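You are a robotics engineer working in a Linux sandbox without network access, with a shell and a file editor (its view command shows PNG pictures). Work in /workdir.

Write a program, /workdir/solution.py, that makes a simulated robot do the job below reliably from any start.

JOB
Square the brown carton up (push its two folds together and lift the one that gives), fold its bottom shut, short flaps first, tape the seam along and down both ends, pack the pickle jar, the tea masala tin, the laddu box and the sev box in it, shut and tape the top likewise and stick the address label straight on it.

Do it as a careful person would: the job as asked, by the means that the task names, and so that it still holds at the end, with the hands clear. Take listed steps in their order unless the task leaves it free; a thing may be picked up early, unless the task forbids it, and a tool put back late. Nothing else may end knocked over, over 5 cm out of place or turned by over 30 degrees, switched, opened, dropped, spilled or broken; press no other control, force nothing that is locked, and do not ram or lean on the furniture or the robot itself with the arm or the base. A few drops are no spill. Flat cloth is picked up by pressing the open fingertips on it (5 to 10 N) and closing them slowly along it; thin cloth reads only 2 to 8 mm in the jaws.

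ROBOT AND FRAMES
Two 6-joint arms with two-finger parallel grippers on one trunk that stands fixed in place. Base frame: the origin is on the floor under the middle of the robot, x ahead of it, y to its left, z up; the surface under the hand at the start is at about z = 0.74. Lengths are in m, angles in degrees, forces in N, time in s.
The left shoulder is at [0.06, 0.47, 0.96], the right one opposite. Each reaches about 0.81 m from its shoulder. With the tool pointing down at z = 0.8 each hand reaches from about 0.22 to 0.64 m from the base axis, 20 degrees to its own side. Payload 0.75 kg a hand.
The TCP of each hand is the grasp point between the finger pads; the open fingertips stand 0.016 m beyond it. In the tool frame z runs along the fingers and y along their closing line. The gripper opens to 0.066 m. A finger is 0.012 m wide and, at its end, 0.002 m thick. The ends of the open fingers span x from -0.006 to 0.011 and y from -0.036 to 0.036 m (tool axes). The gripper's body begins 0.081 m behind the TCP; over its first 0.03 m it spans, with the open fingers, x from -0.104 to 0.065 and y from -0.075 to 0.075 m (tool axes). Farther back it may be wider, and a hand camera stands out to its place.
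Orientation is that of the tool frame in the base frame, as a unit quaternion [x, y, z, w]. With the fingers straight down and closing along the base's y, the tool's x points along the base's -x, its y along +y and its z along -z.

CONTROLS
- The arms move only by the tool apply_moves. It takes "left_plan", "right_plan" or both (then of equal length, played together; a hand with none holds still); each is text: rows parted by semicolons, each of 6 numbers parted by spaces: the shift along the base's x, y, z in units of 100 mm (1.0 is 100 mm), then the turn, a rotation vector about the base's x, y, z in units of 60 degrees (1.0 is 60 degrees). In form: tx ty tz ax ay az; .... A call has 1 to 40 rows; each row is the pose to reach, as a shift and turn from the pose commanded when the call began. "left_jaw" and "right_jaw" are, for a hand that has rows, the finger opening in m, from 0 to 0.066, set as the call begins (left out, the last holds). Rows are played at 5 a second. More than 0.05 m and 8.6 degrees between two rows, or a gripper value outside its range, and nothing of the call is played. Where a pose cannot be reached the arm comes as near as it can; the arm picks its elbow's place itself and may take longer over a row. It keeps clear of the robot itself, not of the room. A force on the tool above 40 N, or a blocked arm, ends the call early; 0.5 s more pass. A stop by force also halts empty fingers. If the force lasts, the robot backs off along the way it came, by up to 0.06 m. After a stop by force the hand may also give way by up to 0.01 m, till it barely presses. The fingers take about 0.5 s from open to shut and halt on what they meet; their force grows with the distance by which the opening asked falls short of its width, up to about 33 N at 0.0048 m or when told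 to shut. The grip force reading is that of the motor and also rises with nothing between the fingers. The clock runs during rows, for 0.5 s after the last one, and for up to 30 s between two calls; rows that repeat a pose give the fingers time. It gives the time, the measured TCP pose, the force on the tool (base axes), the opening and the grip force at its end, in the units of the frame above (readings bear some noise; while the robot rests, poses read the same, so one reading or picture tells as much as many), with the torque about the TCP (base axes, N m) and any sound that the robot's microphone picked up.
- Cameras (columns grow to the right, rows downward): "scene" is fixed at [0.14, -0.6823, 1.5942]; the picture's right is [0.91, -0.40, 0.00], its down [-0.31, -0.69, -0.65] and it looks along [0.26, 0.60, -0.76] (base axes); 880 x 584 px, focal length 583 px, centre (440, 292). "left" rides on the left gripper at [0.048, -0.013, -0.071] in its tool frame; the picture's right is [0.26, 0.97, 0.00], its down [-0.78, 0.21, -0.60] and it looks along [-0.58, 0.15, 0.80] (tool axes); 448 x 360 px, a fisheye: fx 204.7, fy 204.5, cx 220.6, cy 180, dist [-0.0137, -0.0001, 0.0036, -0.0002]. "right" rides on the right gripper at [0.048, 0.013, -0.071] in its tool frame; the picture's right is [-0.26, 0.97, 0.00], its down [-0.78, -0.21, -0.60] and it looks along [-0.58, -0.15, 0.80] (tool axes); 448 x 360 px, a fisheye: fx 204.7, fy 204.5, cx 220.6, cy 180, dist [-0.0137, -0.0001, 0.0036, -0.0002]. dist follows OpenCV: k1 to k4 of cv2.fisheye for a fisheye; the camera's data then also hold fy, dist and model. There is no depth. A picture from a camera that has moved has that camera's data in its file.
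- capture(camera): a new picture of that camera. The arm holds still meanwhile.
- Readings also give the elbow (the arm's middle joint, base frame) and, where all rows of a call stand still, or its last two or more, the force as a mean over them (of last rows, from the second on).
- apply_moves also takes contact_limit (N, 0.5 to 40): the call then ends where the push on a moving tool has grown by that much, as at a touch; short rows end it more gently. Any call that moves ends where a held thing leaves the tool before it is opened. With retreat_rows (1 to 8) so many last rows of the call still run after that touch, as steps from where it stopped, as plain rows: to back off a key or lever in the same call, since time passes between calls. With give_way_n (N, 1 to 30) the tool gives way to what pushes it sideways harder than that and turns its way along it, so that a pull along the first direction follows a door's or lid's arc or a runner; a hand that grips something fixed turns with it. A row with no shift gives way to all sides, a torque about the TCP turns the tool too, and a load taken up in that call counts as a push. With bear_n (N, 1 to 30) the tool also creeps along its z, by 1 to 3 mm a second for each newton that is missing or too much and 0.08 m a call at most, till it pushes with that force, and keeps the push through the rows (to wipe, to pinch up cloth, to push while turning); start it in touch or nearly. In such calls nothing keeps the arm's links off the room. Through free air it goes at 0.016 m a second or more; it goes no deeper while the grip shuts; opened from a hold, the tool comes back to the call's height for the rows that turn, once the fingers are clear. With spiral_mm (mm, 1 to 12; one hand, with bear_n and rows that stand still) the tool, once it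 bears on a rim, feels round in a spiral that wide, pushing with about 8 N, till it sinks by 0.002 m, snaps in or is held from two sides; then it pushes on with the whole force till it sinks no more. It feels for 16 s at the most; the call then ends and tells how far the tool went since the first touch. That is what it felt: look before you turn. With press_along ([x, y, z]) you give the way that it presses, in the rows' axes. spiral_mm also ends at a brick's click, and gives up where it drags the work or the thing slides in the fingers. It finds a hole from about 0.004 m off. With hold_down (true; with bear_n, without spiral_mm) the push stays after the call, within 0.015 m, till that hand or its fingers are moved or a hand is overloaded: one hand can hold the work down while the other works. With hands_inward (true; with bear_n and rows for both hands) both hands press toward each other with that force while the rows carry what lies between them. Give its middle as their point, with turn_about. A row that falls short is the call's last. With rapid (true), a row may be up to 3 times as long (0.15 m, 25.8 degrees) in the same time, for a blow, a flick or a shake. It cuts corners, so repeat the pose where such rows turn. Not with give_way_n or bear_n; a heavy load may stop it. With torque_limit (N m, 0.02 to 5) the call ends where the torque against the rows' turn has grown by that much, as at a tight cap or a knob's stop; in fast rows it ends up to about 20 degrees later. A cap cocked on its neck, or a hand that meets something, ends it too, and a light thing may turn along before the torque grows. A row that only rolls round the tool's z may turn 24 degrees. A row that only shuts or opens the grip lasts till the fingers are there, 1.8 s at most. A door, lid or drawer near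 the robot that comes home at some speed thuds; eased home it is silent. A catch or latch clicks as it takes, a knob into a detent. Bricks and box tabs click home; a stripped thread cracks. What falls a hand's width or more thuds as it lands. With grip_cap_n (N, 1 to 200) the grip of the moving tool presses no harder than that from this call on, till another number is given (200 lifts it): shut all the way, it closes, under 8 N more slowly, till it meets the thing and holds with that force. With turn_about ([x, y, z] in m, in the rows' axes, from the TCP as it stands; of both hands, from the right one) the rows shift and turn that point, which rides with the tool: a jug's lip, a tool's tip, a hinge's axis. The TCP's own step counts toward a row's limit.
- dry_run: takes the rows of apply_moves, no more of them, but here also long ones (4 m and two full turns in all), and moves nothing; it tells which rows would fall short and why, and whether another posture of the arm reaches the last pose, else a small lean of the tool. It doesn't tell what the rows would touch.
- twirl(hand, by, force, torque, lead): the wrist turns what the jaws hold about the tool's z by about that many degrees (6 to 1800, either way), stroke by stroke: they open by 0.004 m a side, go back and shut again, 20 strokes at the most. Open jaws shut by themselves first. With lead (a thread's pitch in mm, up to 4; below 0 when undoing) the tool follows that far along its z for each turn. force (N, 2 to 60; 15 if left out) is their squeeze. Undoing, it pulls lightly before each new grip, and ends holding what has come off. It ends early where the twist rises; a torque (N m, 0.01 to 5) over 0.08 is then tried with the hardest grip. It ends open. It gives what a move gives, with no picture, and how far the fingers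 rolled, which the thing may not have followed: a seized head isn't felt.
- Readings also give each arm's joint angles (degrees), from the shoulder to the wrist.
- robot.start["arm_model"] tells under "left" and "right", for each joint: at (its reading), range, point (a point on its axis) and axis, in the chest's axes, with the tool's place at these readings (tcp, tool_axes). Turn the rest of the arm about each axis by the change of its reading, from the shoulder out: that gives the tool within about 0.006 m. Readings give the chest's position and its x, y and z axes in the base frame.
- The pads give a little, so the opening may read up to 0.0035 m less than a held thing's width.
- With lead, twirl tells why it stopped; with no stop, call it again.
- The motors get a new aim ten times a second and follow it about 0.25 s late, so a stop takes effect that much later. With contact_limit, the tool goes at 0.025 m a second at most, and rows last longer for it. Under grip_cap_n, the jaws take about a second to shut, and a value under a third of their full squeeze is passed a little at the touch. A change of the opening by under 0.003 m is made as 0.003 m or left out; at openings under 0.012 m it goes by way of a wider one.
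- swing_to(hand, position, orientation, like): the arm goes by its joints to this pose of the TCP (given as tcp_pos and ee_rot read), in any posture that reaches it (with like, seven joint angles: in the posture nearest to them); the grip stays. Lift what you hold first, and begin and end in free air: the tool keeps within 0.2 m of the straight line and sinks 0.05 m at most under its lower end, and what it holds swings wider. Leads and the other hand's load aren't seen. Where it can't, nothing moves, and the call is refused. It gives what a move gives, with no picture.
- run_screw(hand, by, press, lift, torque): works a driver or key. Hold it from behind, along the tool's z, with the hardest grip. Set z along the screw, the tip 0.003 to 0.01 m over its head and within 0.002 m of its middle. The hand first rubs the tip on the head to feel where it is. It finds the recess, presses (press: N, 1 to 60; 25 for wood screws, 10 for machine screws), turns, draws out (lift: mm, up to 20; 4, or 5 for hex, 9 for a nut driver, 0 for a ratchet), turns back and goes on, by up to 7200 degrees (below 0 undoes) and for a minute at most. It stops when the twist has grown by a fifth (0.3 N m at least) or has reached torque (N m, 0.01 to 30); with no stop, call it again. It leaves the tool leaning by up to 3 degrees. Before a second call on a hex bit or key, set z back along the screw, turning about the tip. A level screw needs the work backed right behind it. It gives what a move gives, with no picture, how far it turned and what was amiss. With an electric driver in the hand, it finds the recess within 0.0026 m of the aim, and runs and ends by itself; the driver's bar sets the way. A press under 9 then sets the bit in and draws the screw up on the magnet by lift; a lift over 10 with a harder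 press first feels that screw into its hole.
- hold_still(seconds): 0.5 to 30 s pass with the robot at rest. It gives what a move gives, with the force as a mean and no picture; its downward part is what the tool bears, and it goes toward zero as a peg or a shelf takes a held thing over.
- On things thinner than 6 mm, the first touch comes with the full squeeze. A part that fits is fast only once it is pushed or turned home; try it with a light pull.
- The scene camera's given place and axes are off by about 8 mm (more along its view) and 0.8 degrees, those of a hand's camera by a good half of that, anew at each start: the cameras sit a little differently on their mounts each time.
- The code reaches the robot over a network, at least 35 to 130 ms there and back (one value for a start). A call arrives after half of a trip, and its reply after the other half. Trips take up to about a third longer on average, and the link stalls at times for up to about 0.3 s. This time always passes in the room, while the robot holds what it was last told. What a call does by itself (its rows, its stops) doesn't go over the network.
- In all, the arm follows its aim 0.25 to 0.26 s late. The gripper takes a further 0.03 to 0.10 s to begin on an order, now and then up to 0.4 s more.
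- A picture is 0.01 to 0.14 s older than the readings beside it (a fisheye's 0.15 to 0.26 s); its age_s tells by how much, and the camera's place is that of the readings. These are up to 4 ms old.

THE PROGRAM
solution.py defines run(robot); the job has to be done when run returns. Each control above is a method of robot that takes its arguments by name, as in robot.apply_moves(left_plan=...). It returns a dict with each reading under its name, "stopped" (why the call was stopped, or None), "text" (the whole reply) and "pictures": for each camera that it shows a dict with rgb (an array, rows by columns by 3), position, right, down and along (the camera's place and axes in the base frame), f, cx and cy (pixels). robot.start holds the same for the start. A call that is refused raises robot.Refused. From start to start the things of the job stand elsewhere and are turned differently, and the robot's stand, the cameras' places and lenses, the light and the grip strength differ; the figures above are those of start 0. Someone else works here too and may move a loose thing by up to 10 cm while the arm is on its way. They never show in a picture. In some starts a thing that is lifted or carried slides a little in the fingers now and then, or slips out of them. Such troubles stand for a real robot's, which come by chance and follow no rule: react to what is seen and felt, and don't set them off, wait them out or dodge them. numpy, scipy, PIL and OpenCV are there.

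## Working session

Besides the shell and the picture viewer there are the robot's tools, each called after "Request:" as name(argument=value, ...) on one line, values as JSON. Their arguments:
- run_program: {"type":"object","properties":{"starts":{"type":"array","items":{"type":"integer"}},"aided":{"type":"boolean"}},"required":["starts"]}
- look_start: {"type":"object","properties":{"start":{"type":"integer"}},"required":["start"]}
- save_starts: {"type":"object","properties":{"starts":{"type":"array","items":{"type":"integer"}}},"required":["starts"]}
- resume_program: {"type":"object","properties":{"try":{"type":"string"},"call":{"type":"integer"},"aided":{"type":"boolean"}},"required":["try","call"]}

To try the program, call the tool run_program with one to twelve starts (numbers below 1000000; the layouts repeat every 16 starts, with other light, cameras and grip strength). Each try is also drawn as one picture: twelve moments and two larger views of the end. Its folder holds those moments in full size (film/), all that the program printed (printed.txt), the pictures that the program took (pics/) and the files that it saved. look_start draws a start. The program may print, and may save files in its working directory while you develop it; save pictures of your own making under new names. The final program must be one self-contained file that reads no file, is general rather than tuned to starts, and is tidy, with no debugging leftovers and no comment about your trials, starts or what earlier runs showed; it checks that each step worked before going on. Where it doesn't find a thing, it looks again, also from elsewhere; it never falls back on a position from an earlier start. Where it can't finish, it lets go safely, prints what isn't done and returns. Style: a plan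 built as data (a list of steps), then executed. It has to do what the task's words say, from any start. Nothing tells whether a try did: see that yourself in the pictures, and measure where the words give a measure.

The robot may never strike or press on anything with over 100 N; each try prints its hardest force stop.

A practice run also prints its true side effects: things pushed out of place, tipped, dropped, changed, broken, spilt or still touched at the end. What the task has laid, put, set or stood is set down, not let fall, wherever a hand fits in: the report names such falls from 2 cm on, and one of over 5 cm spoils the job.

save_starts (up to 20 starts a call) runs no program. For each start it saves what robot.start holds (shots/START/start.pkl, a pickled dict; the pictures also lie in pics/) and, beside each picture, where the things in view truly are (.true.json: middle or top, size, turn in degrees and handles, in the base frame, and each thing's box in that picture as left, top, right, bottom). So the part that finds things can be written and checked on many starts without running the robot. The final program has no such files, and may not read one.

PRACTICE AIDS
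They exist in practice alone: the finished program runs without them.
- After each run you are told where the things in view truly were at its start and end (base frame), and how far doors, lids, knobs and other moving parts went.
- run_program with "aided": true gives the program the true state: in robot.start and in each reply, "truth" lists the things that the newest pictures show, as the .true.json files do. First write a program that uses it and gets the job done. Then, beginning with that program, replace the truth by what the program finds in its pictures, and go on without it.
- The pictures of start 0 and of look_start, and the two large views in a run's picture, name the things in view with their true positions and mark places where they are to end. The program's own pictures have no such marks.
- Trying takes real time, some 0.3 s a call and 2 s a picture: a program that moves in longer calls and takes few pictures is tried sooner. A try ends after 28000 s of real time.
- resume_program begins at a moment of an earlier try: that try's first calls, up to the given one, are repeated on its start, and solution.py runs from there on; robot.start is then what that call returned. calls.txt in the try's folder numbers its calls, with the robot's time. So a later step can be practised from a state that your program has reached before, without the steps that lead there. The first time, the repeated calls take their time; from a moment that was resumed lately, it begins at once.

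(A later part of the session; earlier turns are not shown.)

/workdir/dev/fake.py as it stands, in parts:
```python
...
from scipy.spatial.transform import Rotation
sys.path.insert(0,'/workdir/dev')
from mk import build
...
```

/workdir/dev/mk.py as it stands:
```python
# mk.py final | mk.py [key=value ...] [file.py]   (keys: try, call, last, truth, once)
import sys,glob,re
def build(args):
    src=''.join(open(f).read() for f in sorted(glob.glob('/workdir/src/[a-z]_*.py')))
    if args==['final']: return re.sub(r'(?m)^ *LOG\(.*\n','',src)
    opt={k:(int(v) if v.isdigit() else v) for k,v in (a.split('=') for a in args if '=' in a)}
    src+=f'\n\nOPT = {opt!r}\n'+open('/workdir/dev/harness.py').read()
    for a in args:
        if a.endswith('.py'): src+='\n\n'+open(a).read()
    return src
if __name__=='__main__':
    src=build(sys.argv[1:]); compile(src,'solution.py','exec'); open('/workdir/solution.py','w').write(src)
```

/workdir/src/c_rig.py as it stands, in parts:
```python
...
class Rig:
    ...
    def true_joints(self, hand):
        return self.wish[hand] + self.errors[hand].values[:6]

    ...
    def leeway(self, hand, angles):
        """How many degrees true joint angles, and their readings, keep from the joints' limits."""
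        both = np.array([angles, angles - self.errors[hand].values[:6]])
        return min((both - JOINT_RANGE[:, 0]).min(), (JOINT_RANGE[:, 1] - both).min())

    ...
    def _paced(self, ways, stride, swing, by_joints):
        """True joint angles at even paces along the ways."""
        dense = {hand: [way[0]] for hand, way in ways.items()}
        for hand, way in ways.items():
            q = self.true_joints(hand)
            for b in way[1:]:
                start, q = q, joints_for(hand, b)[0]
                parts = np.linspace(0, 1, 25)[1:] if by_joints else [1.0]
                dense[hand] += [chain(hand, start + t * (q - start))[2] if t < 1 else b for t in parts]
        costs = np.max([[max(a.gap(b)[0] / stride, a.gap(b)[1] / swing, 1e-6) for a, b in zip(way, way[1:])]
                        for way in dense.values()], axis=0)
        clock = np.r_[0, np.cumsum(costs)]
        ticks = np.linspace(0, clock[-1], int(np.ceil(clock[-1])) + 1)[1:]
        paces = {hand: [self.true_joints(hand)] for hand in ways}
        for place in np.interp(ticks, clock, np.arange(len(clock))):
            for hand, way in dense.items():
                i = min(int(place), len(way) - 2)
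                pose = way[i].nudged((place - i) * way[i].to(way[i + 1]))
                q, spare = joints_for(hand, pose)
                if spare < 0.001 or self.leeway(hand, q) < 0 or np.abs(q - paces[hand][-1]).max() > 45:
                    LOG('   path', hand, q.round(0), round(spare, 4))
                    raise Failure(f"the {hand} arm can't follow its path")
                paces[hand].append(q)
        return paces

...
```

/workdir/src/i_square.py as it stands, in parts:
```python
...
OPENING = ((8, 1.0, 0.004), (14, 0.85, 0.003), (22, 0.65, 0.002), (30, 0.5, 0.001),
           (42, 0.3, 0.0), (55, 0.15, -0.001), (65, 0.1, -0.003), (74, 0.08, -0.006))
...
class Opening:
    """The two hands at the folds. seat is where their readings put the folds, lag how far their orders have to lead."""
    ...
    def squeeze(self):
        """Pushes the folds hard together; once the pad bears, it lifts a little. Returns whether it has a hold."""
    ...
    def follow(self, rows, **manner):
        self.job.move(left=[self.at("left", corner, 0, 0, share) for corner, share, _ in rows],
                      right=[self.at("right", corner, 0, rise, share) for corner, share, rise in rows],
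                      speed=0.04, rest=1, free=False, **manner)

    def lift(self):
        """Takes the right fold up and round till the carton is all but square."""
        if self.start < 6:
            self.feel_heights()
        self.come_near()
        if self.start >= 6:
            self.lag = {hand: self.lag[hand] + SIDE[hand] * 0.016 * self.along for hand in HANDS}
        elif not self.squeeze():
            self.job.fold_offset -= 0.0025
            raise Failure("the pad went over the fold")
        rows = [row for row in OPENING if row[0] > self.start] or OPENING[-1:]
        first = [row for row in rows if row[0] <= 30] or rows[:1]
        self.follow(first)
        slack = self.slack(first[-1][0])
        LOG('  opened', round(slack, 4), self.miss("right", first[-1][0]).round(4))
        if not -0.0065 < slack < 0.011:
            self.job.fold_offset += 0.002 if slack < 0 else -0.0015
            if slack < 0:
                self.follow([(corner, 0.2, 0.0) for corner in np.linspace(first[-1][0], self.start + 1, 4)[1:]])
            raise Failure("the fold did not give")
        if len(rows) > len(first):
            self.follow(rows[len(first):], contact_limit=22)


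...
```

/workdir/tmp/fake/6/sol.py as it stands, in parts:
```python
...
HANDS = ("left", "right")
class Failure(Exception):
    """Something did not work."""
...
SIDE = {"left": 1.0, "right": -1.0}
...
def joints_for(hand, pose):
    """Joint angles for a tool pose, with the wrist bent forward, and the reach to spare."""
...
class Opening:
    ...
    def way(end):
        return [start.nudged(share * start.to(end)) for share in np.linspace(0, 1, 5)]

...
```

```bash
cd /workdir; grep -n "def joints_for" -A34 src/b_arm.py; python3 - <<'E'
import pickle,glob
for d in sorted(glob.glob('/workdir/runs/08[3-6]_start*')):
    try:
        e=pickle.load(open(d+'/log.pkl','rb'))['state']
        print(d[-11:], e['left_joint angles'], e['right_joint angles'], e['right_tcp_pos'], e['left_tcp_pos'])
    except Exception as x: pass
E
```

```text
39:def joints_for(hand, pose):
40-    """Joint angles for a tool pose, with the wrist bent forward, and the reach to spare."""
41-    s = -SIDE[hand]
42-    d = pose.p - HAND_LENGTH * pose.R[:, 2] - shoulder(hand)
43-    upper = np.linalg.norm(UPPER_ARM)
44-    spare = upper + FOREARM - np.linalg.norm(d)
45-    span = min(np.linalg.norm(d), upper + FOREARM - 1e-6)
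46-    lean = np.degrees(np.arctan2(UPPER_ARM[0], UPPER_ARM[2]))
47-    rise = np.degrees(np.arctan2(d[2], np.hypot(d[0], d[1])))
48-    at_shoulder = np.degrees(np.arccos((upper ** 2 + span ** 2 - FOREARM ** 2) / (2 * upper * span)))
49-    at_elbow = np.degrees(np.arccos((upper ** 2 + FOREARM ** 2 - span ** 2) / (2 * upper * FOREARM)))
50-    arm = [s * heading(d), 90 - rise - at_shoulder - lean, 180 - at_elbow + lean]
51-    W = (turn(Z, heading(d)) @ turn(Y, arm[1] + arm[2] - 90)).T @ pose.R @ TOOL_AXES.T
52-    roll, twist = np.degrees(np.arctan2(W[1, 0], -W[2, 0])), np.degrees(np.arctan2(W[0, 1], W[0, 2]))
53-    bend = np.degrees(np.arccos(np.clip(W[0, 0], -1, 1)))
54-    return vec(*arm, s * roll, bend, s * twist), spare
55-
56-
57-def jacobian(hand, q, point=None):
58-    """How a point of the tool shifts and turns per degree of each joint."""
59-    points, axes, pose = chain(hand, q)
60-    return np.radians(np.c_[np.cross(axes, (pose.p if point is None else point) - points), axes].T)
61-
62-
63-class ArmErrors:
64-    """What lies between an arm's readings and the truth: the joints' zeros and the camera's seat."""
65-
66-    SPREAD = np.r_[1.5, 0.4, 0.6, 3.0, 3.0, 4.0, [0.004] * 3, [0.008] * 3]
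67-
68-    def __init__(self, hand, values=None):
69-        self.hand = hand
70-        self.values = np.zeros(12) if values is None else values
71-
72-    def true_pose(self, read, q):
73-        return chain(self.hand, q + self.values[:6])[2] @ chain(self.hand, q)[2].inv() @ read
/083_start1 [30.5, -5.6, 0.0, 101.5, -0.1, 84.6, 30.3] [56.9, 40.5, 0.0, 46.8, 0.1, 93.6, 56.8] [0.353, -0.0204, 0.9642] [0.342, 0.3045, 1.0338]
083_start11 [51.2, 12.6, 0.0, 77.9, 0.0, 90.2, 51.1] [60.2, 14.3, 0.0, 67.0, 0.1, 99.4, 60.1] [0.2716, -0.1002, 1.0817] [0.3242, 0.1421, 1.0378]
083_start12 [30.6, -4.2, 0.0, 94.3, 0.0, 90.5, 30.5] [58.7, 53.2, 0.0, 23.1, 0.1, 104.7, 58.5] [0.3532, 0.0119, 0.964] [0.3483, 0.299, 1.0634]
083_start13 [59.6, 8.7, 0.0, 75.2, 0.0, 96.7, 59.6] [51.8, 16.3, 0.0, 80.0, 0.1, 84.5, 51.6] [0.3303, -0.127, 0.9983] [0.2627, 0.1246, 1.0799]
083_start14 [28.3, -2.3, 0.0, 94.1, 0.1, 88.7, 28.3] [56.8, 39.7, 0.0, 48.1, 0.0, 93.0, 56.7] [0.3527, -0.0229, 0.964] [0.3641, 0.3062, 1.0528]
083_start15 [39.0, 0.7, 0.0, 85.0, 0.0, 94.8, 38.9] [54.8, 30.6, 0.0, 63.9, 0.1, 86.4, 54.6] [0.3479, -0.0613, 0.965] [0.3404, 0.2435, 1.0819]
/083_start3 [39.0, 1.0, 0.0, 93.2, 0.1, 86.5, 38.9] [52.7, 21.1, 0.0, 64.3, 0.2, 95.4, 52.6] [0.3386, -0.1039, 1.0429] [0.3408, 0.2421, 1.0373]
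/083_start5 [39.4, 2.4, 0.0, 90.3, -0.1, 88.0, 39.3] [62.1, 28.3, 0.0, 49.7, 0.0, 102.9, 61.9] [0.2872, -0.0414, 1.0589] [0.3455, 0.2359, 1.0435]
/083_start6 [31.6, 2.4, 0.0, 95.3, -0.1, 82.9, 31.5] [56.1, 38.4, 0.0, 40.4, 0.0, 102.1, 56.0] [0.3524, -0.0347, 1.0167] [0.3731, 0.2781, 1.0174]
/083_start7 [22.4, -5.4, 0.0, 105.5, 0.1, 80.3, 22.3] [61.3, 22.3, 0.0, 62.0, 0.0, 96.4, 61.2] [0.2833, -0.0622, 1.045] [0.36, 0.346, 1.0116]
/083_start8 [18.0, 2.3, 0.0, 92.1, 0.0, 86.2, 17.9] [58.0, 47.4, 0.0, 34.1, 0.1, 99.4, 57.9] [0.3538, 0.0008, 0.9641] [0.4106, 0.3565, 1.0344]
084_start32 [42.2, 14.1, 0.0, 82.3, -0.1, 84.2, 42.1] [54.1, 28.1, 0.0, 54.5, 0.1, 98.1, 54.0] [0.3462, -0.0738, 1.035] [0.3764, 0.1837, 1.0029]
084_start34 [27.9, -17.5, 0.0, 111.5, 0.0, 86.5, 27.8] [58.5, 51.3, 0.0, 26.8, 0.0, 102.9, 58.3] [0.3538, 0.0086, 0.9633] [0.2936, 0.3465, 1.0435]
084_start35 [35.7, 7.8, 0.0, 81.9, 0.1, 91.0, 35.6] [52.7, 20.8, 0.0, 67.8, 0.2, 92.2, 52.6] [0.3383, -0.1042, 1.0271] [0.3828, 0.238, 1.0506]
084_start36 [24.8, -2.0, 0.0, 101.1, 0.0, 81.4, 24.8] [56.2, 36.8, 0.0, 53.2, -0.1, 90.8, 56.1] [0.352, -0.0339, 0.965] [0.3721, 0.326, 1.0146]
084_start37 [36.1, 13.3, 0.0, 84.2, 0.0, 83.3, 36.0] [53.7, 25.5, 0.0, 60.6, 0.0, 94.7, 53.6] [0.3438, -0.0834, 1.0259] [0.401, 0.2214, 0.9991]
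084_start38 [31.7, 3.3, 0.0, 93.1, -0.2, 84.2, 31.6] [54.6, 29.5, 0.0, 58.6, 0.0, 92.7, 54.5] [0.3479, -0.0655, 1.0018] [0.3776, 0.2747, 1.023]
084_start39 [39.4, 2.9, 0.0, 94.7, 0.1, 83.0, 39.3] [53.9, 27.3, 0.0, 55.4, 0.0, 98.1, 53.8] [0.3456, -0.0779, 1.0378] [0.3461, 0.235, 1.0168]
084_start41 [18.1, 5.0, 0.0, 97.1, 0.1, 78.4, 18.0] [53.8, 26.2, 0.0, 70.8, 0.0, 83.8, 53.7] [0.3441, -0.0821, 0.9664] [0.4187, 0.3527, 0.9911]
084_start42 [51.2, 13.4, 0.0, 74.7, 0.0, 92.8, 51.1] [51.7, 15.7, 0.0, 74.1, 0.0, 90.9, 51.6] [0.3306, -0.1277, 1.0338] [0.3255, 0.1392, 1.0484]
084_start44 [27.7, -15.1, 0.0, 100.4, 0.0, 95.1, 27.6] [65.0, 41.7, 0.0, 44.5, 0.1, 94.6, 64.9] [0.2887, 0.0197, 0.9649] [0.3052, 0.3412, 1.0898]
084_start45 [40.9, 8.6, 0.0, 82.3, 0.0, 89.7, 40.8] [60.4, 17.1, 0.0, 62.7, 0.1, 100.8, 60.2] [0.2763, -0.0887, 1.0822] [0.3637, 0.2073, 1.0426]
084_start46 [19.8, -0.8, 0.0, 101.0, 0.1, 80.3, 19.8] [55.0, 31.9, 0.0, 51.4, 0.1, 97.5, 54.8] [0.3493, -0.0571, 1.0181] [0.388, 0.3518, 1.0079]
085_start33 [33.1, -1.6, 0.0, 93.3, 0.0, 89.0, 33.1] [56.3, 38.2, 0.0, 44.5, 0.1, 98.1, 56.1] [0.3526, -0.0314, 0.9974] [0.3523, 0.2797, 1.053]
085_start38 [31.7, 3.3, 0.0, 93.1, -0.2, 84.2, 31.6] [54.6, 29.5, 0.0, 58.6, 0.0, 92.7, 54.5] [0.3479, -0.0655, 1.0018] [0.3776, 0.2747, 1.023]
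085_start40 [15.8, -9.6, 0.0, 103.5, 0.0, 86.6, 15.8] [56.4, 39.8, 0.0, 39.3, 0.1, 101.8, 56.2] [0.3527, -0.0291, 1.0099] [0.3548, 0.3868, 1.0455]
085_start43 [60.0, 12.4, 0.0, 70.6, 0.0, 97.7, 59.9] [59.7, 9.2, 0.0, 74.4, 0.1, 97.0, 59.6] [0.2629, -0.1219, 1.08] [0.2691, 0.1081, 1.0769]
085_start44 [27.7, -15.1, 0.0, 100.4, 0.0, 95.1, 27.6] [65.0, 41.7, 0.0, 44.5, 0.1, 94.6, 64.9] [0.2887, 0.0197, 0.9649] [0.3052, 0.3412, 1.0898]
085_start45 [40.9, 8.6, 0.0, 82.3, 0.0, 89.7, 40.8] [60.4, 17.1, 0.0, 62.7, 0.1, 100.8, 60.2] [0.2763, -0.0887, 1.0822] [0.3637, 0.2073, 1.0426]
085_start47 [38.4, -1.5, 0.0, 88.0, 0.0, 94.2, 38.4] [61.6, 23.8, 0.0, 59.1, 0.0, 97.9, 61.5] [0.2841, -0.0562, 1.0478] [0.333, 0.2532, 1.0805]
085_start48 [50.0, 6.9, 0.0, 75.7, -0.1, 98.1, 49.9] [54.3, 28.3, 0.0, 67.6, 0.0, 84.8, 54.3] [0.3461, -0.0714, 0.9652] [0.3109, 0.1711, 1.0899]
085_start49 [20.0, -3.4, 0.0, 94.1, -0.1, 89.9, 19.9] [54.2, 27.7, 0.0, 62.1, 0.0, 91.1, 54.1] [0.3461, -0.0732, 0.9997] [0.3795, 0.3545, 1.0595]
085_start52 [21.4, 0.5, 0.0, 84.2, 0.0, 95.8, 21.4] [57.7, 45.0, 0.0, 38.5, 0.0, 97.4, 57.5] [0.3535, -0.0059, 0.9643] [0.3947, 0.3391, 1.0876]
085_start58 [51.2, 12.9, 0.0, 78.2, 0.0, 89.8, 51.0] [60.3, 15.7, 0.0, 67.0, 0.1, 98.0, 60.0] [0.2748, -0.0932, 1.0713] [0.3248, 0.1414, 1.034]
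085_start61 [41.2, 10.2, 0.0, 87.3, 0.0, 83.3, 41.1] [52.8, 21.1, 0.0, 65.5, 0.0, 94.1, 52.7] [0.3383, -0.103, 1.0364] [0.366, 0.2024, 1.0061]
086_start48 [50.0, 6.9, 0.0, 75.7, -0.1, 98.1, 49.9] [54.3, 28.3, 0.0, 67.6, 0.0, 84.8, 54.3] [0.3461, -0.0714, 0.9652] [0.3109, 0.1711, 1.0899]
086_start58 [51.2, 12.9, 0.0, 78.2, 0.0, 89.8, 51.0] [60.3, 15.7, 0.0, 67.0, 0.1, 98.0, 60.0] [0.2748, -0.0932, 1.0713] [0.3248, 0.1414, 1.034]
086_start60 [20.3, -2.8, 0.0, 86.2, 0.0, 97.1, 20.2] [57.7, 45.1, 0.0, 38.3, 0.1, 97.5, 57.6] [0.3534, -0.0053, 0.9642] [0.3797, 0.3518, 1.0973]
086_start63 [38.4, -1.9, 0.0, 93.3, 0.0, 89.1, 38.5] [55.3, 32.6, 0.0, 60.5, 0.0, 87.8, 55.1] [0.3493, -0.0523, 0.9649] [0.3321, 0.2539, 1.0549]
086_start65 [14.7, -0.5, 0.0, 100.2, -0.1, 80.9, 14.7] [57.0, 41.1, 0.0, 45.6, 0.0, 94.1, 56.9] [0.3531, -0.018, 0.9641] [0.3987, 0.3812, 1.01]
086_start66 [18.2, -6.6, 0.0, 95.0, -0.1, 92.2, 18.0] [57.5, 44.0, 0.0, 40.5, -0.1, 96.5, 57.4] [0.3538, -0.009, 0.964] [0.3665, 0.3698, 1.0736]
086_start68 [26.0, -10.9, 0.0, 112.8, 0.0, 78.7, 25.9] [58.9, 57.5, 0.0, 14.6, 0.0, 108.8, 58.7] [0.3537, 0.0156, 0.9639] [0.3239, 0.3414, 1.0048]
086_start70 [10.6, 1.9, 0.0, 84.7, 0.1, 94.1, 10.6] [56.2, 36.9, 0.0, 53.0, 0.0, 91.0, 56.1] [0.3518, -0.034, 0.9648] [0.4198, 0.4024, 1.0762]
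```

```bash
cd /workdir; cat > /tmp/e.py <<'E'
import sys; sys.path.insert(0,'/workdir/dev'); from ed import sub
sub('c_rig.py', '''        """True joint angles at even paces along the ways."""
        dense = {hand: [way[0]] for hand, way in ways.items()}
''', '''        """True joint angles at even paces along the ways. An arm that begins at a limit may move away from it."""
        dense = {hand: [way[0]] for hand, way in ways.items()}
        least_spare = {hand: min(0.001, joints_for(hand, way[0])[1] - 0.001) for hand, way in ways.items()}
        least_leeway = {hand: min(0.0, self.leeway(hand, self.true_joints(hand)) - 0.3) for hand in ways}
''')
sub('c_rig.py', '''                if spare < 0.001 or self.leeway(hand, q) < 0 or np.abs(q - paces[hand][-1]).max() > 45:
''', '''                leap = np.abs(q - paces[hand][-1]).max()
                if spare < least_spare[hand] or self.leeway(hand, q) < least_leeway[hand] or leap > 45:
''')
sub('i_square.py', '''        if self.start >= 6:
            self.lag = {hand: self.lag[hand] + SIDE[hand] * 0.016 * self.along for hand in HANDS}
        elif not self.squeeze():
            self.job.fold_offset -= 0.0025
            raise Failure("the pad went over the fold")
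        rows = [row for row in OPENING if row[0] > self.start] or OPENING[-1:]
''', '''        rows = [row for row in OPENING if row[0] > self.start] or list(OPENING[-1:])
        if self.start >= 6:
            self.lag = {hand: self.lag[hand] + SIDE[hand] * 0.016 * self.along for hand in HANDS}
            self.seat = {hand: SIDE[hand] * 0.004 * self.along for hand in HANDS}
            rows.insert(0, (self.start, 0.3, 0.001))
        elif not self.squeeze():
            self.job.fold_offset -= 0.0025
            raise Failure("the pad went over the fold")
''')
E
python3 /tmp/e.py; grep -n "SIDE = " src/*.py; grep -n "def flat_pose" -A6 src/e_flat.py; awk '/^== 2 /,0' runs/086_start65/log.txt | sed -n '/track \[82\]/,/track \[106\]/p' | cut -c1-150
```

```text
src/b_arm.py:8:SIDE = {"left": 1.0, "right": -1.0}
  track [82] (431 -12 -90.5 th70.8 n0 f0 l0 r0 R90) q0.67 0.3s true (429 -18 -90.4 th70.6 n0 f0 l0 r0 R90)
   mv 83 ('l', [0, -1, 0, 0, 0, 0], [-3, 1, 1]) ('r', [-1, -1, -2, 0, 0, 0], [1, 1, 2])
   mv 84 ('l', [1, 0, 2, 0, 0, 0], [-2, 1, 1]) ('r', [-2, 1, 0, 0, 0, 0], [1, 0, 3])
   mv 85 ('l', [-1, 1, -2, 0, 0, 0], [-5, 4, 4]) ('r', [2, 0, 2, 0, 0, 0], [-4, -2, 1])
  misses [-0.0019  0.0039]
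   mv 86 ('l', [-3, 2, -3, 0, 1, 0], [3, -2, -3]) ('r', [0, -2, 2, 0, 0, 0], [3, 3, 0])
   mv 87 ('l', [1, -2, 1, 0, 0, 0], [-4, 2, 1]) ('r', [-2, 1, -2, 0, 0, 0], [-1, 0, 1])
   mv 88 ('l', [0, 1, -1, 0, 0, 0], [-3, 2, 2]) ('r', [2, 0, 3, 0, 0, 0], [-3, -3, 1])
  misses [0.001  0.0022]
   mv 89 ('l', [-1, 4, -1, 0, 0, 0], [4, -3, -3]) ('r', [2, -3, 4, 0, 0, 0], [4, 3, -1])
   mv 90 ('l', [2, -4, -1, 0, -1, 1], [-2, 1, 2]) ('r', [-1, 2, -3, 0, 0, 0], [-1, -1, 1])
   mv 91 ('l', [-1, 0, 0, 0, 0, 0], [-4, 1, 1]) ('r', [3, 0, 1, 0, 0, 0], [-3, -2, 0])
  misses [ 0.0007 -0.0013]
   mv 92 ('l', [-1, 2, -1, 1, 0, 0], [4, -2, -3]) ('r', [2, 1, 2, 0, 0, 0], [3, 2, -1])
   mv 93 ('l', [-1, -2, 0, 0, 0, 0], [-2, 3, 1]) ('r', [0, 1, -1, 0, 0, 0], [1, 0, 0])
   mv 94 ('l', [1, 0, 0, 0, 0, 0], [-4, 2, 1]) ('r', [0, 0, 0, 0, 0, 0], [-2, -2, -1])
  misses [ 0.0005 -0.0013]
   mv 95 ('l', [0, 2, -1, 0, 0, 0], [-3, 3, 2]) ('r', [1, 0, -1, 0, 0, 0], [-3, -3, 0])
  opened 0.0006 [ 0.0006  0.0014 -0.0069]
   mv 96 ('l', [1, 0, 0, 1, 0, 0], [0, 1, -3])
   mv 97 ('l', [2, 3, -2, 0, 0, 0], [4, -2, -2]) ('r', [2, -3, -3, 0, 0, 0], [-4, -4, 0])
   mv 98 ('l', [2, 0, -1, 0, 0, 0], [3, -3, -2])
   mv 99 ('l', [3, -2, 10, -1, 0, 0], [4, 0, 1])
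   mv 100 ('r', [1, 2, 5, 1, 0, 0], [-3, -4, 6])
   mv 101 ('r', [1, 2, 7, 1, -1, -1], [-3, -4, 7])
   mv 103 ('r', [4, -1, 3, 0, 0, 0], [0, 0, -2])
  choose vantage left 0.0197 (0, 0, 150, 0) 
  choose vantage right 0.0197 (0, 0, -150, 0) 
   mv 104 ('l', [-7, 1, -7, 1, 0, 0], [-3, 3, -1]) ('r', [-1, 2, -1, 0, 1, 1], [4, 4, 1])
  track [106] (433 55 -91.0 th70.1 n0 f0 l0 r0 R90) q0.68 0.5s true (433 48 -91.7 th70.6 n0 f0 l0 r0 R90)
```

```bash
cd /workdir; cat > /tmp/e.py <<'E'
import sys; sys.path.insert(0,'/workdir/dev'); from ed import sub
sub('i_square.py', '''            self.seat = {hand: SIDE[hand] * 0.004 * self.along for hand in HANDS}
            rows.insert(0, (self.start, 0.3, 0.001))
''', '''            rows.insert(0, (self.start, 0.4, 0.001))
''')
sub('i_square.py', '''        if len(rows) > len(first):
            self.follow(rows[len(first):], contact_limit=22)
''', '''        if self.start >= 6:
            self.seat = {hand: SIDE[hand] * (slack / 2 + 0.003) * self.along for hand in HANDS}
        self.follow(rows[len(first):], contact_limit=22)
''')
E
python3 /tmp/e.py; sed -n '/    def lift/,/^def open_flat/p' src/i_square.py;  cat > /tmp/p.py <<'E'
if int(os.getcwd().split('_start')[-1]) in (65, 69, 70):
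    _at, _sc = Opening.at, set_corners
    _top = {65: 119, 69: 100, 70: 112}[int(os.getcwd().split('_start')[-1])]
    Opening.at = lambda self, hand, corner, *a: _at(self, hand, min(corner, _top) if self.job.attempt == 0 else corner, *a)
    def set_corners(job, seconds):
        if job.attempt == 0: raise Failure('forced')
        _sc(job, seconds)
E
python3 dev/mk.py last=2 /tmp/p.py
```

```text
    def lift(self):
        """Takes the right fold up and round till the carton is all but square."""
        if self.start < 6:
            self.feel_heights()
        self.come_near()
        rows = [row for row in OPENING if row[0] > self.start] or list(OPENING[-1:])
        if self.start >= 6:
            self.lag = {hand: self.lag[hand] + SIDE[hand] * 0.016 * self.along for hand in HANDS}
            rows.insert(0, (self.start, 0.4, 0.001))
        elif not self.squeeze():
            self.job.fold_offset -= 0.0025
            raise Failure("the pad went over the fold")
        first = [row for row in rows if row[0] <= 30] or rows[:1]
        self.follow(first)
        slack = self.slack(first[-1][0])
        LOG('  opened', round(slack, 4), self.miss("right", first[-1][0]).round(4))
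        if not -0.0065 < slack < 0.011:
            self.job.fold_offset += 0.002 if slack < 0 else -0.0015
            if slack < 0:
                self.follow([(corner, 0.2, 0.0) for corner in np.linspace(first[-1][0], self.start + 1, 4)[1:]])
            raise Failure("the fold did not give")
        if self.start >= 6:
            self.seat = {hand: SIDE[hand] * (slack / 2 + 0.003) * self.along for hand in HANDS}
        self.follow(rows[len(first):], contact_limit=22)


def open_flat(job):
```

Request:
run_program(starts=[65,68,69,70], aided=true)

```text
start 65: the program ran to its end; ended at 165 s after 102 calls; force stops 0; side effects: none; picture: runs/087_start65/film.png
truly, at the start (base frame, m): brown carton middle [0.426, 0.051, 0.742], turned -91.0 degrees; pickle jar middle [0.53, 0.464, 0.78], turned -54.0 degrees; brown carton inside top [0.384, 0.051, 0.813], turned -91.0 degrees; tea masala tin middle [0.576, 0.379, 0.779], turned -68.0 degrees; laddu box middle [0.44, 0.415, 0.764], turned -59.0 degrees; sev box middle [0.485, 0.33, 0.766], turned -59.0 degrees; address label middle [0.382, -0.46, 0.815], turned -82.0 degrees; brown carton back bottom flap middle [0.34, -0.088, 0.751], turned to 0.0 degrees (shut 90.0, open 0.0); brown carton front bottom flap middle [0.343, 0.052, 0.742], turned to 0.0 degrees (shut 90.0, open 0.0); brown carton left bottom flap middle [0.347, 0.087, 0.748], turned to 0.0 degrees (shut 90.0, open 0.0); brown carton back wall middle [0.424, -0.089, 0.751], turned to 178.0 degrees (shut 90.0, open 0.0); brown carton right bottom flap middle [0.343, -0.123, 0.744], turned to -0.0 degrees (shut 90.0, open 0.0); brown carton left wall middle [0.427, 0.086, 0.748], turned to 2.0 degrees (shut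 90.0, open 0.0); brown carton back top flap middle [0.508, -0.091, 0.751], turned to 0.0 degrees (shut 90.0, open 0.0); brown carton front top flap middle [0.51, 0.049, 0.742], turned to 0.0 degrees (shut 90.0, open 0.0); brown carton left top flap middle [0.507, 0.084, 0.748], turned to 0.0 degrees (shut 90.0, open 0.0)
truly, at the end (base frame, m): brown carton middle [0.431, -0.012, 0.742], turned -90.0 degrees; pickle jar middle [0.53, 0.464, 0.78], turned -54.0 degrees; tea masala tin middle [0.576, 0.379, 0.779], turned -68.0 degrees; laddu box middle [0.44, 0.415, 0.764], turned -59.0 degrees; sev box middle [0.485, 0.33, 0.766], turned -59.0 degrees; address label middle [0.382, -0.46, 0.815], turned -82.0 degrees; brown carton back bottom flap middle [0.348, -0.012, 0.885], turned to 0.1 degrees (shut 90.0, open 0.0); brown carton back wall middle [0.431, -0.013, 0.885], turned to 90.4 degrees (shut 90.0, open 0.0); brown carton left bottom flap middle [0.352, 0.095, 0.814], turned to -0.0 degrees (shut 90.0, open 0.0); brown carton right bottom flap middle [0.351, -0.119, 0.813], turned to 0.1 degrees (shut 90.0, open 0.0); brown carton left wall middle [0.432, 0.094, 0.814], turned to 89.6 degrees (shut 90.0, open 0.0); brown carton right wall middle [0.43, -0.119, 0.814], turned to 89.6 degrees (shut 90.0, open 0.0); brown carton back top flap middle [0.515, -0.014, 0.885], turned to 0.1 degrees (shut 90.0, open 0.0); brown carton right top flap middle [0.51, -0.12, 0.813], turned to 0.0 degrees (shut 90.0, open 0.0); brown carton left top flap middle [0.512, 0.094, 0.814], turned to -0.0 degrees (shut 90.0, open 0.0); brown carton front bottom flap middle [0.348, -0.012, 0.742], turned to 0.4 degrees (shut 90.0, open 0.0)
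truly, parts that move: brown carton back bottom flap turns from 90 (shut) to 0 (open) degrees: 0 at the start, 0 to 0.1 on the way, 0.1 at the end; brown carton front bottom flap turns from 90 (shut) to 0 (open) degrees: 0 at the start, 0 to 0.5 on the way, 0.4 at the end; brown carton left bottom flap turns from 90 (shut) to 0 (open) degrees: 0 at the start, 0 to 0 on the way, -0 at the end; brown carton back wall turns from 90 (shut) to 0 (open) degrees: 178 at the start, 46.6 to 178 on the way, 90.4 at the end; brown carton right bottom flap turns from 90 (shut) to 0 (open) degrees: -0 at the start, -0 to 0.1 on the way, 0.1 at the end; brown carton left wall turns from 90 (shut) to 0 (open) degrees: 2 at the start, 2 to 133.4 on the way, 89.6 at the end; brown carton back top flap turns from 90 (shut) to 0 (open) degrees: 0 at the start, 0 to 0.1 on the way, 0.1 at the end; brown carton front top flap turns from 90 (shut) to 0 (open) degrees: 0 at the start, 0 to 0 on the way, 0 at the end

start 68: the program ran to its end; ended at 149 s after 88 calls; force stops 0; side effects: none; picture: runs/087_start68/film.png
truly, at the start (base frame, m): brown carton middle [0.367, 0.077, 0.742], turned -79.0 degrees; pickle jar middle [0.462, 0.375, 0.78], turned -164.0 degrees; brown carton inside top [0.326, 0.069, 0.813], turned -79.0 degrees; tea masala tin middle [0.367, 0.362, 0.779], turned -178.0 degrees; laddu box middle [0.449, 0.477, 0.764], turned -169.0 degrees; sev box middle [0.354, 0.464, 0.766], turned -169.0 degrees; address label middle [0.387, -0.401, 0.815], turned -85.0 degrees; brown carton back wall middle [0.393, -0.061, 0.751], turned to 178.0 degrees (shut 90.0, open 0.0); brown carton back bottom flap middle [0.31, -0.076, 0.751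], turned to 0.0 degrees (shut 90.0, open 0.0); brown carton front bottom flap middle [0.285, 0.061, 0.742], turned to 0.0 degrees (shut 90.0, open 0.0); brown carton left wall middle [0.361, 0.111, 0.748], turned to 2.0 degrees (shut 90.0, open 0.0); brown carton left bottom flap middle [0.282, 0.096, 0.748], turned to 0.0 degrees (shut 90.0, open 0.0); brown carton back top flap middle [0.475, -0.046, 0.751], turned to 0.0 degrees (shut 90.0, open 0.0); brown carton front top flap middle [0.45, 0.092, 0.742], turned to 0.0 degrees (shut 90.0, open 0.0); brown carton left top flap middle [0.439, 0.126, 0.748], turned to 0.0 degrees (shut 90.0, open 0.0); yellow tray middle [0.408, 0.423, 0.746], turned -172.0 degrees
truly, at the end (base frame, m): brown carton middle [0.391, -0.007, 0.742], turned -82.0 degrees; pickle jar middle [0.462, 0.375, 0.78], turned -164.0 degrees; tea masala tin middle [0.367, 0.362, 0.779], turned -178.0 degrees; laddu box middle [0.449, 0.477, 0.764], turned -169.0 degrees; sev box middle [0.354, 0.464, 0.766], turned -169.0 degrees; address label middle [0.387, -0.401, 0.815], turned -85.0 degrees; brown carton back wall middle [0.39, -0.002, 0.885], turned to 88.1 degrees (shut 90.0, open 0.0); brown carton back bottom flap middle [0.307, -0.013, 0.885], turned to 0.1 degrees (shut 90.0, open 0.0); brown carton back top flap middle [0.473, 0.01, 0.885], turned to 0.1 degrees (shut 90.0, open 0.0); brown carton left wall middle [0.376, 0.102, 0.814], turned to 91.9 degrees (shut 90.0, open 0.0); brown carton left bottom flap middle [0.296, 0.091, 0.814], turned to -0.0 degrees (shut 90.0, open 0.0); brown carton right bottom flap middle [0.326, -0.121, 0.814], turned to 0.1 degrees (shut 90.0, open 0.0); brown carton right wall middle [0.405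, -0.11, 0.814], turned to 91.9 degrees (shut 90.0, open 0.0); brown carton left top flap middle [0.455, 0.113, 0.814], turned to -0.0 degrees (shut 90.0, open 0.0); brown carton right top flap middle [0.484, -0.099, 0.814], turned to -0.0 degrees (shut 90.0, open 0.0); brown carton front bottom flap middle [0.308, -0.018, 0.742], turned to 0.8 degrees (shut 90.0, open 0.0)
truly, parts that move: brown carton back wall turns from 90 (shut) to 0 (open) degrees: 178 at the start, 45 to 178 on the way, 88.1 at the end; brown carton back bottom flap turns from 90 (shut) to 0 (open) degrees: 0 at the start, 0 to 0.1 on the way, 0.1 at the end; brown carton front bottom flap turns from 90 (shut) to 0 (open) degrees: 0 at the start, 0 to 0.9 on the way, 0.8 at the end; brown carton left wall turns from 90 (shut) to 0 (open) degrees: 2 at the start, 2 to 135 on the way, 91.9 at the end; brown carton left bottom flap turns from 90 (shut) to 0 (open) degrees: 0 at the start, 0 to 0 on the way, -0 at the end; brown carton back top flap turns from 90 (shut) to 0 (open) degrees: 0 at the start, 0 to 0.1 on the way, 0.1 at the end; brown carton front top flap turns from 90 (shut) to 0 (open) degrees: 0 at the start, 0 to 0.3 on the way, 0.2 at the end; brown carton left top flap turns from 90 (shut) to 0 (open) degrees: 0 at the start, 0 to 0 on the way, -0 at the end

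start 69: the program ran to its end; ended at 171 s after 101 calls; force stops 0; side effects: none; picture: runs/087_start69/film.png
truly, at the start (base frame, m): brown carton middle [0.406, 0.037, 0.742], turned -87.0 degrees; pickle jar middle [0.531, 0.226, 0.78], turned 168.0 degrees; brown carton inside top [0.364, 0.035, 0.813], turned -87.0 degrees; tea masala tin middle [0.441, 0.259, 0.779], turned 154.0 degrees; laddu box middle [0.567, 0.322, 0.764], turned 163.0 degrees; sev box middle [0.477, 0.356, 0.766], turned 163.0 degrees; address label middle [0.383, -0.459, 0.815], turned -84.0 degrees; brown carton back bottom flap middle [0.33, -0.107, 0.751], turned to 0.0 degrees (shut 90.0, open 0.0); brown carton back wall middle [0.414, -0.102, 0.751], turned to 178.0 degrees (shut 90.0, open 0.0); brown carton right bottom flap middle [0.336, -0.142, 0.744], turned to -0.0 degrees (shut 90.0, open 0.0); brown carton right wall middle [0.416, -0.138, 0.744], turned to 2.0 degrees (shut 90.0, open 0.0); brown carton front bottom flap middle [0.323, 0.033, 0.742], turned to 0.0 degrees (shut 90.0, open 0.0); brown carton left bottom flap middle [0.325, 0.068, 0.748], turned to 0.0 degrees (shut 90.0, open 0.0); brown carton back top flap middle [0.498, -0.098, 0.751], turned to 0.0 degrees (shut 90.0, open 0.0); yellow tray middle [0.505, 0.294, 0.746], turned 160.0 degrees; brown carton left wall middle [0.404, 0.072, 0.748], turned to 2.0 degrees (shut 90.0, open 0.0)
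truly, at the end (base frame, m): brown carton middle [0.41, -0.024, 0.742], turned -90.0 degrees; pickle jar middle [0.531, 0.226, 0.78], turned 168.0 degrees; tea masala tin middle [0.441, 0.259, 0.779], turned 154.0 degrees; laddu box middle [0.567, 0.322, 0.764], turned 163.0 degrees; address label middle [0.383, -0.459, 0.815], turned -84.0 degrees; brown carton back bottom flap middle [0.326, -0.029, 0.885], turned to 0.1 degrees (shut 90.0, open 0.0); brown carton back wall middle [0.41, -0.029, 0.885], turned to 92.4 degrees (shut 90.0, open 0.0); brown carton left bottom flap middle [0.331, 0.08, 0.814], turned to 1.3 degrees (shut 90.0, open 0.0); brown carton left wall middle [0.411, 0.08, 0.814], turned to 87.6 degrees (shut 90.0, open 0.0); brown carton right bottom flap middle [0.33, -0.133, 0.813], turned to 0.0 degrees (shut 90.0, open 0.0); brown carton back top flap middle [0.494, -0.03, 0.885], turned to 0.0 degrees (shut 90.0, open 0.0); brown carton right wall middle [0.409, -0.133, 0.814], turned to 87.6 degrees (shut 90.0, open 0.0); brown carton left top flap middle [0.491, 0.08, 0.814], turned to -0.0 degrees (shut 90.0, open 0.0); brown carton right top flap middle [0.489, -0.134, 0.813], turned to -0.0 degrees (shut 90.0, open 0.0); brown carton front bottom flap middle [0.326, -0.023, 0.743], turned to 1.3 degrees (shut 90.0, open 0.0); red tape gun middle [0.447, -0.283, 0.769], turned -6.0 degrees
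truly, parts that move: brown carton back bottom flap turns from 90 (shut) to 0 (open) degrees: 0 at the start, 0 to 0.1 on the way, 0.1 at the end; brown carton back wall turns from 90 (shut) to 0 (open) degrees: 178 at the start, 47.6 to 178 on the way, 92.4 at the end; brown carton right bottom flap turns from 90 (shut) to 0 (open) degrees: -0 at the start, -0 to -0 on the way, 0 at the end; brown carton right wall turns from 90 (shut) to 0 (open) degrees: 2 at the start, 2 to 132.4 on the way, 87.6 at the end; brown carton front bottom flap turns from 90 (shut) to 0 (open) degrees: 0 at the start, 0 to 2 on the way, 1.3 at the end; brown carton left bottom flap turns from 90 (shut) to 0 (open) degrees: 0 at the start, 0 to 4.3 on the way, 1.3 at the end; brown carton back top flap turns from 90 (shut) to 0 (open) degrees: 0 at the start, 0 to 0 on the way, 0 at the end; brown carton left wall turns from 90 (shut) to 0 (open) degrees: 2 at the start, 2 to 132.4 on the way, 87.6 at the end

start 70: the program ran to its end; ended at 264 s after 141 calls; force stops 0; side effects: none; picture: runs/087_start70/film.png
truly, at the start (base frame, m): brown carton middle [0.459, 0.052, 0.742], turned -99.0 degrees; pickle jar middle [0.489, 0.381, 0.78], turned 59.0 degrees; brown carton inside top [0.417, 0.058, 0.813], turned -99.0 degrees; tea masala tin middle [0.549, 0.456, 0.779], turned 45.0 degrees; laddu box middle [0.57, 0.317, 0.764], turned 54.0 degrees; sev box middle [0.629, 0.392, 0.766], turned 54.0 degrees; address label middle [0.452, -0.46, 0.815], turned -85.0 degrees; brown carton back bottom flap middle [0.355, -0.074, 0.751], turned to 0.0 degrees (shut 90.0, open 0.0); brown carton back wall middle [0.438, -0.086, 0.751], turned to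 178.0 degrees (shut 90.0, open 0.0); brown carton front bottom flap middle [0.376, 0.065, 0.742], turned to 0.0 degrees (shut 90.0, open 0.0); brown carton left bottom flap middle [0.385, 0.099, 0.748], turned to 0.0 degrees (shut 90.0, open 0.0); brown carton left wall middle [0.464, 0.087, 0.748], turned to 2.0 degrees (shut 90.0, open 0.0); brown carton back top flap middle [0.521, -0.099, 0.751], turned to 0.0 degrees (shut 90.0, open 0.0); brown carton front top flap middle [0.542, 0.039, 0.742], turned to 0.0 degrees (shut 90.0, open 0.0); brown carton left top flap middle [0.543, 0.075, 0.748], turned to 0.0 degrees (shut 90.0, open 0.0); red tape gun middle [0.498, -0.28, 0.769], turned -3.0 degrees
truly, at the end (base frame, m): brown carton middle [0.49, 0.146, 0.742], turned -99.0 degrees; pickle jar middle [0.489, 0.381, 0.78], turned 59.0 degrees; tea masala tin middle [0.549, 0.456, 0.779], turned 45.0 degrees; laddu box middle [0.57, 0.317, 0.764], turned 54.0 degrees; sev box middle [0.63, 0.392, 0.766], turned 54.0 degrees; address label middle [0.452, -0.46, 0.815], turned -85.0 degrees; label feeder middle [0.478, -0.458, 0.777], turned -85.0 degrees; brown carton left bottom flap middle [0.423, 0.237, 0.809], turned to 0.0 degrees (shut 90.0, open 0.0); red tape gun middle [0.498, -0.28, 0.769], turned -3.0 degrees; brown carton left wall middle [0.502, 0.224, 0.809], turned to 66.3 degrees (shut 90.0, open 0.0); brown carton back bottom flap middle [0.398, 0.104, 0.874], turned to 0.2 degrees (shut 90.0, open 0.0); yellow tray middle [0.562, 0.385, 0.746], turned 51.0 degrees; brown carton front bottom flap middle [0.407, 0.16, 0.742], turned to 0.3 degrees (shut 90.0, open 0.0); brown carton left top flap middle [0.581, 0.21, 0.808], turned to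 2.2 degrees (shut 90.0, open 0.0); brown carton back wall middle [0.481, 0.091, 0.874], turned to 113.7 degrees (shut 90.0, open 0.0)
truly, parts that move: brown carton back bottom flap turns from 90 (shut) to 0 (open) degrees: 0 at the start, 0 to 0.2 on the way, 0.2 at the end; brown carton back wall turns from 90 (shut) to 0 (open) degrees: 178 at the start, 58.2 to 178 on the way, 113.7 at the end; brown carton front bottom flap turns from 90 (shut) to 0 (open) degrees: 0 at the start, 0 to 0.4 on the way, 0.3 at the end; brown carton left bottom flap turns from 90 (shut) to 0 (open) degrees: 0 at the start, 0 to 0 on the way, 0 at the end; brown carton left wall turns from 90 (shut) to 0 (open) degrees: 2 at the start, 2 to 121.8 on the way, 66.3 at the end; brown carton back top flap turns from 90 (shut) to 0 (open) degrees: 0 at the start, 0 to 0.2 on the way, 0.2 at the end; brown carton front top flap turns from 90 (shut) to 0 (open) degrees: 0 at the start, 0 to 0.2 on the way, 0.2 at the end; brown carton left top flap turns from 90 (shut) to 0 (open) degrees: 0 at the start, 0 to 2.2 on the way, 2.2 at the end
Stopped, as the hands have no room at the folds. Not done: square the carton up; stand it bottom up; clear the place for taping the bottom; bring the carton to the tape gun for its bottom; fold the bottom's short flaps; fold the bottom's long flaps; tape the bottom; tip the carton over; stand it on its bottom; spread the short flaps; spread the long flaps; pack the pickle jar; pack the tea masala tin; pack the laddu box; pack the sev box; see that all is packed; raise the long flaps; raise the short flaps; clear the place for taping the top; bring the carton to the tape gun for its top; fold the top's short flaps; fold the top's long flaps; tape the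 top; put the tape gun back; stick the label on; press the label down; take the hands away
```

```bash
cd /workdir; for s in 65 68 69 70; do echo "--- $s"; awk '/^== 2 /,0' runs/087_start$s/log.txt | grep -v -E "mv|squeeze|vantage|misses|open " | cut -c1-150; done
```

```text
--- 65
== 2 square the carton up [40] sim 59 real 122
  track [43] (425 -12 -90.4 th2.0 n0 f0 l0 r0 R90) q0.79 0.3s true (425 -19 -91.0 th2.0 n0 f0 l0 r-0 R90)
  level [(-0.001), (0.0008)] 0.0
  opened -0.0008 [0.0073 0.0012 0.0017]
  track [72] (430 -13 -90.0 th72.5 n0 f0 l0 r0 R90) q0.73 0.4s true (430 -19 -90.8 th71.9 n0 f0 l-0 r0 R90)
!! [72] attempt 0 Failure('forced') [('square_up', 1643), ('set_corners', 2870)]
  (again)
  track [80] (430 -13 -90.1 th72.3 n0 f0 l0 r0 R90) q0.69 0.3s true (430 -19 -90.8 th71.9 n0 f0 l-0 r0 R90)
  track [83] (429 -12 -90.3 th72.3 n0 f0 l0 r0 R90) q0.59 0.3s true (430 -19 -90.8 th71.9 n0 f0 l-0 r0 R90)
  opened 0.007 [0.0019 0.0057 0.0035]
  track [102] (431 -5 -89.5 th88.6 n0 f0 l0 r0 R90) q0.72 0.3s true (431 -12 -90.4 th89.6 n0 f0 l-0 r0 R90)
== END [102] sim 165 real 308
--- 68
== 2 square the carton up [40] sim 60 real 124
  choose shove_flat right 0.0115 ((-0.06666666666666668), 0, -1, 8) 
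  track [43] (375 10 -80.1 th2.0 n0 f0 l0 r0 R90) q0.85 0.2s true (380 8 -79.4 th2.0 n0 f0 l0 r-0 R90)
  track [49] (379 27 -82.8 th1.3 n0 f0 l0 r0 R90) q0.84 0.3s true (384 24 -82.4 th2.0 n0 f0 l0 r-0 R90)
  track [52] (376 26 -82.9 th1.3 n0 f0 l0 r0 R90) q0.59 0.3s true (384 24 -82.4 th2.0 n0 f0 l0 r0 R90)
  level [(-0.0007), (0.0035)] 0.0
  opened 0.0021 [0.0069 0.0041 0.0041]
  [71] heard thud
  track [79] (384 -7 -82.4 th86.2 n0 f0 l0 r0 R90) q0.76 0.4s true (391 -9 -82.1 th86.3 n1 f0 l0 r0 R90)
  corners {'left': ((-0.12626508848668938), (0, 30, -1)), 'right': ((0.01637039538955543), (12, 0, -1))}
  track [88] (383 -2 -82.5 th91.7 n0 f0 l0 r0 R90) q0.73 0.3s true (390 -4 -82.2 th91.9 n0 f0 l-0 r0 R90)
== END [88] sim 149 real 278
--- 69
== 2 square the carton up [40] sim 60 real 124
  track [43] (406 -34 -86.2 th2.0 n0 f0 l0 r0 R90) q0.66 0.3s true (410 -33 -86.8 th2.0 n0 f0 l0 r-0 R90)
  level [(0.0006), (-0.0008)] 0.0
  opened 0.0009 [0.0059 0.0021 0.0053]
  track [71] (410 -12 -88.2 th47.6 n0 f0 l0 r0 R90) q0.78 0.4s true (411 -7 -89.0 th47.7 n0 f0 l0 r0 R90)
!! [71] attempt 0 Failure("the carton isn't square") [('square_up', 1645)]
  (again)
  track [79] (410 -11 -88.3 th47.6 n0 f0 l0 r0 R90) q0.66 0.3s true (411 -7 -89.0 th47.7 n0 f0 l0 r0 R90)
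  track [82] (408 -9 -87.9 th47.6 n0 f0 l0 r0 R90) q0.66 0.3s true (411 -7 -89.0 th47.7 n0 f0 l0 r0 R90)
  opened 0.0043 [0.003  0.0028 0.003 ]
  [94] heard thud
  track [101] (409 -29 -89.8 th87.7 n0 f0 l0 r0 R90) q0.72 0.4s true (410 -26 -90.4 th87.6 n1 f0 l1 r0 R90)
== END [101] sim 170 real 319
--- 70
== 2 square the carton up [40] sim 59 real 122
  track [43] (458 -30 -99.8 th2.0 n0 f0 l0 r0 R90) q0.66 0.3s true (448 -17 -98.6 th2.0 n0 f0 l0 r-0 R90)
  level [(0.0009), (0.0013)] 0.0
  opened 0.002 [0.0083 0.0013 0.0052]
  track [70] (448 -83 -99.7 th61.0 n0 f0 l0 r0 R90) q0.75 0.4s true (445 -69 -98.8 th61.4 n0 f0 l0 r0 R90)
!! [70] attempt 0 Failure("the carton isn't square") [('square_up', 1645)]
  (again)
  track [78] (448 -83 -99.8 th60.8 n0 f0 l0 r0 R90) q0.67 0.3s true (445 -69 -98.8 th61.4 n0 f0 l0 r0 R90)
  track [81] (445 -83 -99.6 th60.8 n0 f0 l0 r0 R90) q0.62 0.3s true (445 -69 -98.8 th61.4 n0 f0 l0 r0 R90)
  opened 0.0109 [ 0.003   0.0054 -0.0003]
  track [103] (471 14 -99.9 th76.0 n0 f0 l0 r0 R90) q0.42 0.4s true (466 30 -98.9 th67.1 n0 f0 l0 r0 R90)
  corners {'left': ((-0.12196237655781318), (0, 30, -1)), 'right': ((0.0065584043772588885), (24, 15, -1))}
  track [112] (493 106 -100.4 th65.3 n0 f0 l0 r0 R90) q0.74 0.4s true (485 118 -99.2 th66.3 n0 f0 l0 r0 R90)
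!! [112] attempt 1 Failure("the carton isn't square") [('square_up', 1645)]
  (again)
  track [120] (494 104 -100.5 th67.0 n0 f0 l0 r0 R90) q0.72 0.3s true (485 118 -99.2 th66.3 n0 f0 l0 r0 R90)
!! [120] attempt 2 Failure('the hands have no room at the folds') [('square_up', 1640), ('open_flat', 1590), ('clear_folds', 1482)]
  (again)
  track [128] (494 104 -100.6 th67.1 n0 f0 l0 r0 R90) q0.73 0.3s true (485 118 -99.3 th66.3 n0 f0 l0 r0 R90)
!! [128] attempt 3 Failure('the hands have no room at the folds') [('square_up', 1640), ('open_flat', 1590), ('clear_folds', 1482)]
  (again)
  track [136] (494 104 -100.5 th67.0 n0 f0 l0 r0 R90) q0.72 0.3s true (485 118 -99.3 th66.3 n0 f0 l0 r0 R90)
!! [136] attempt 4 Failure('the hands have no room at the folds') [('square_up', 1640), ('open_flat', 1590), ('clear_folds', 1482)]
  (again)
STOPPED at 2 square the carton up
```

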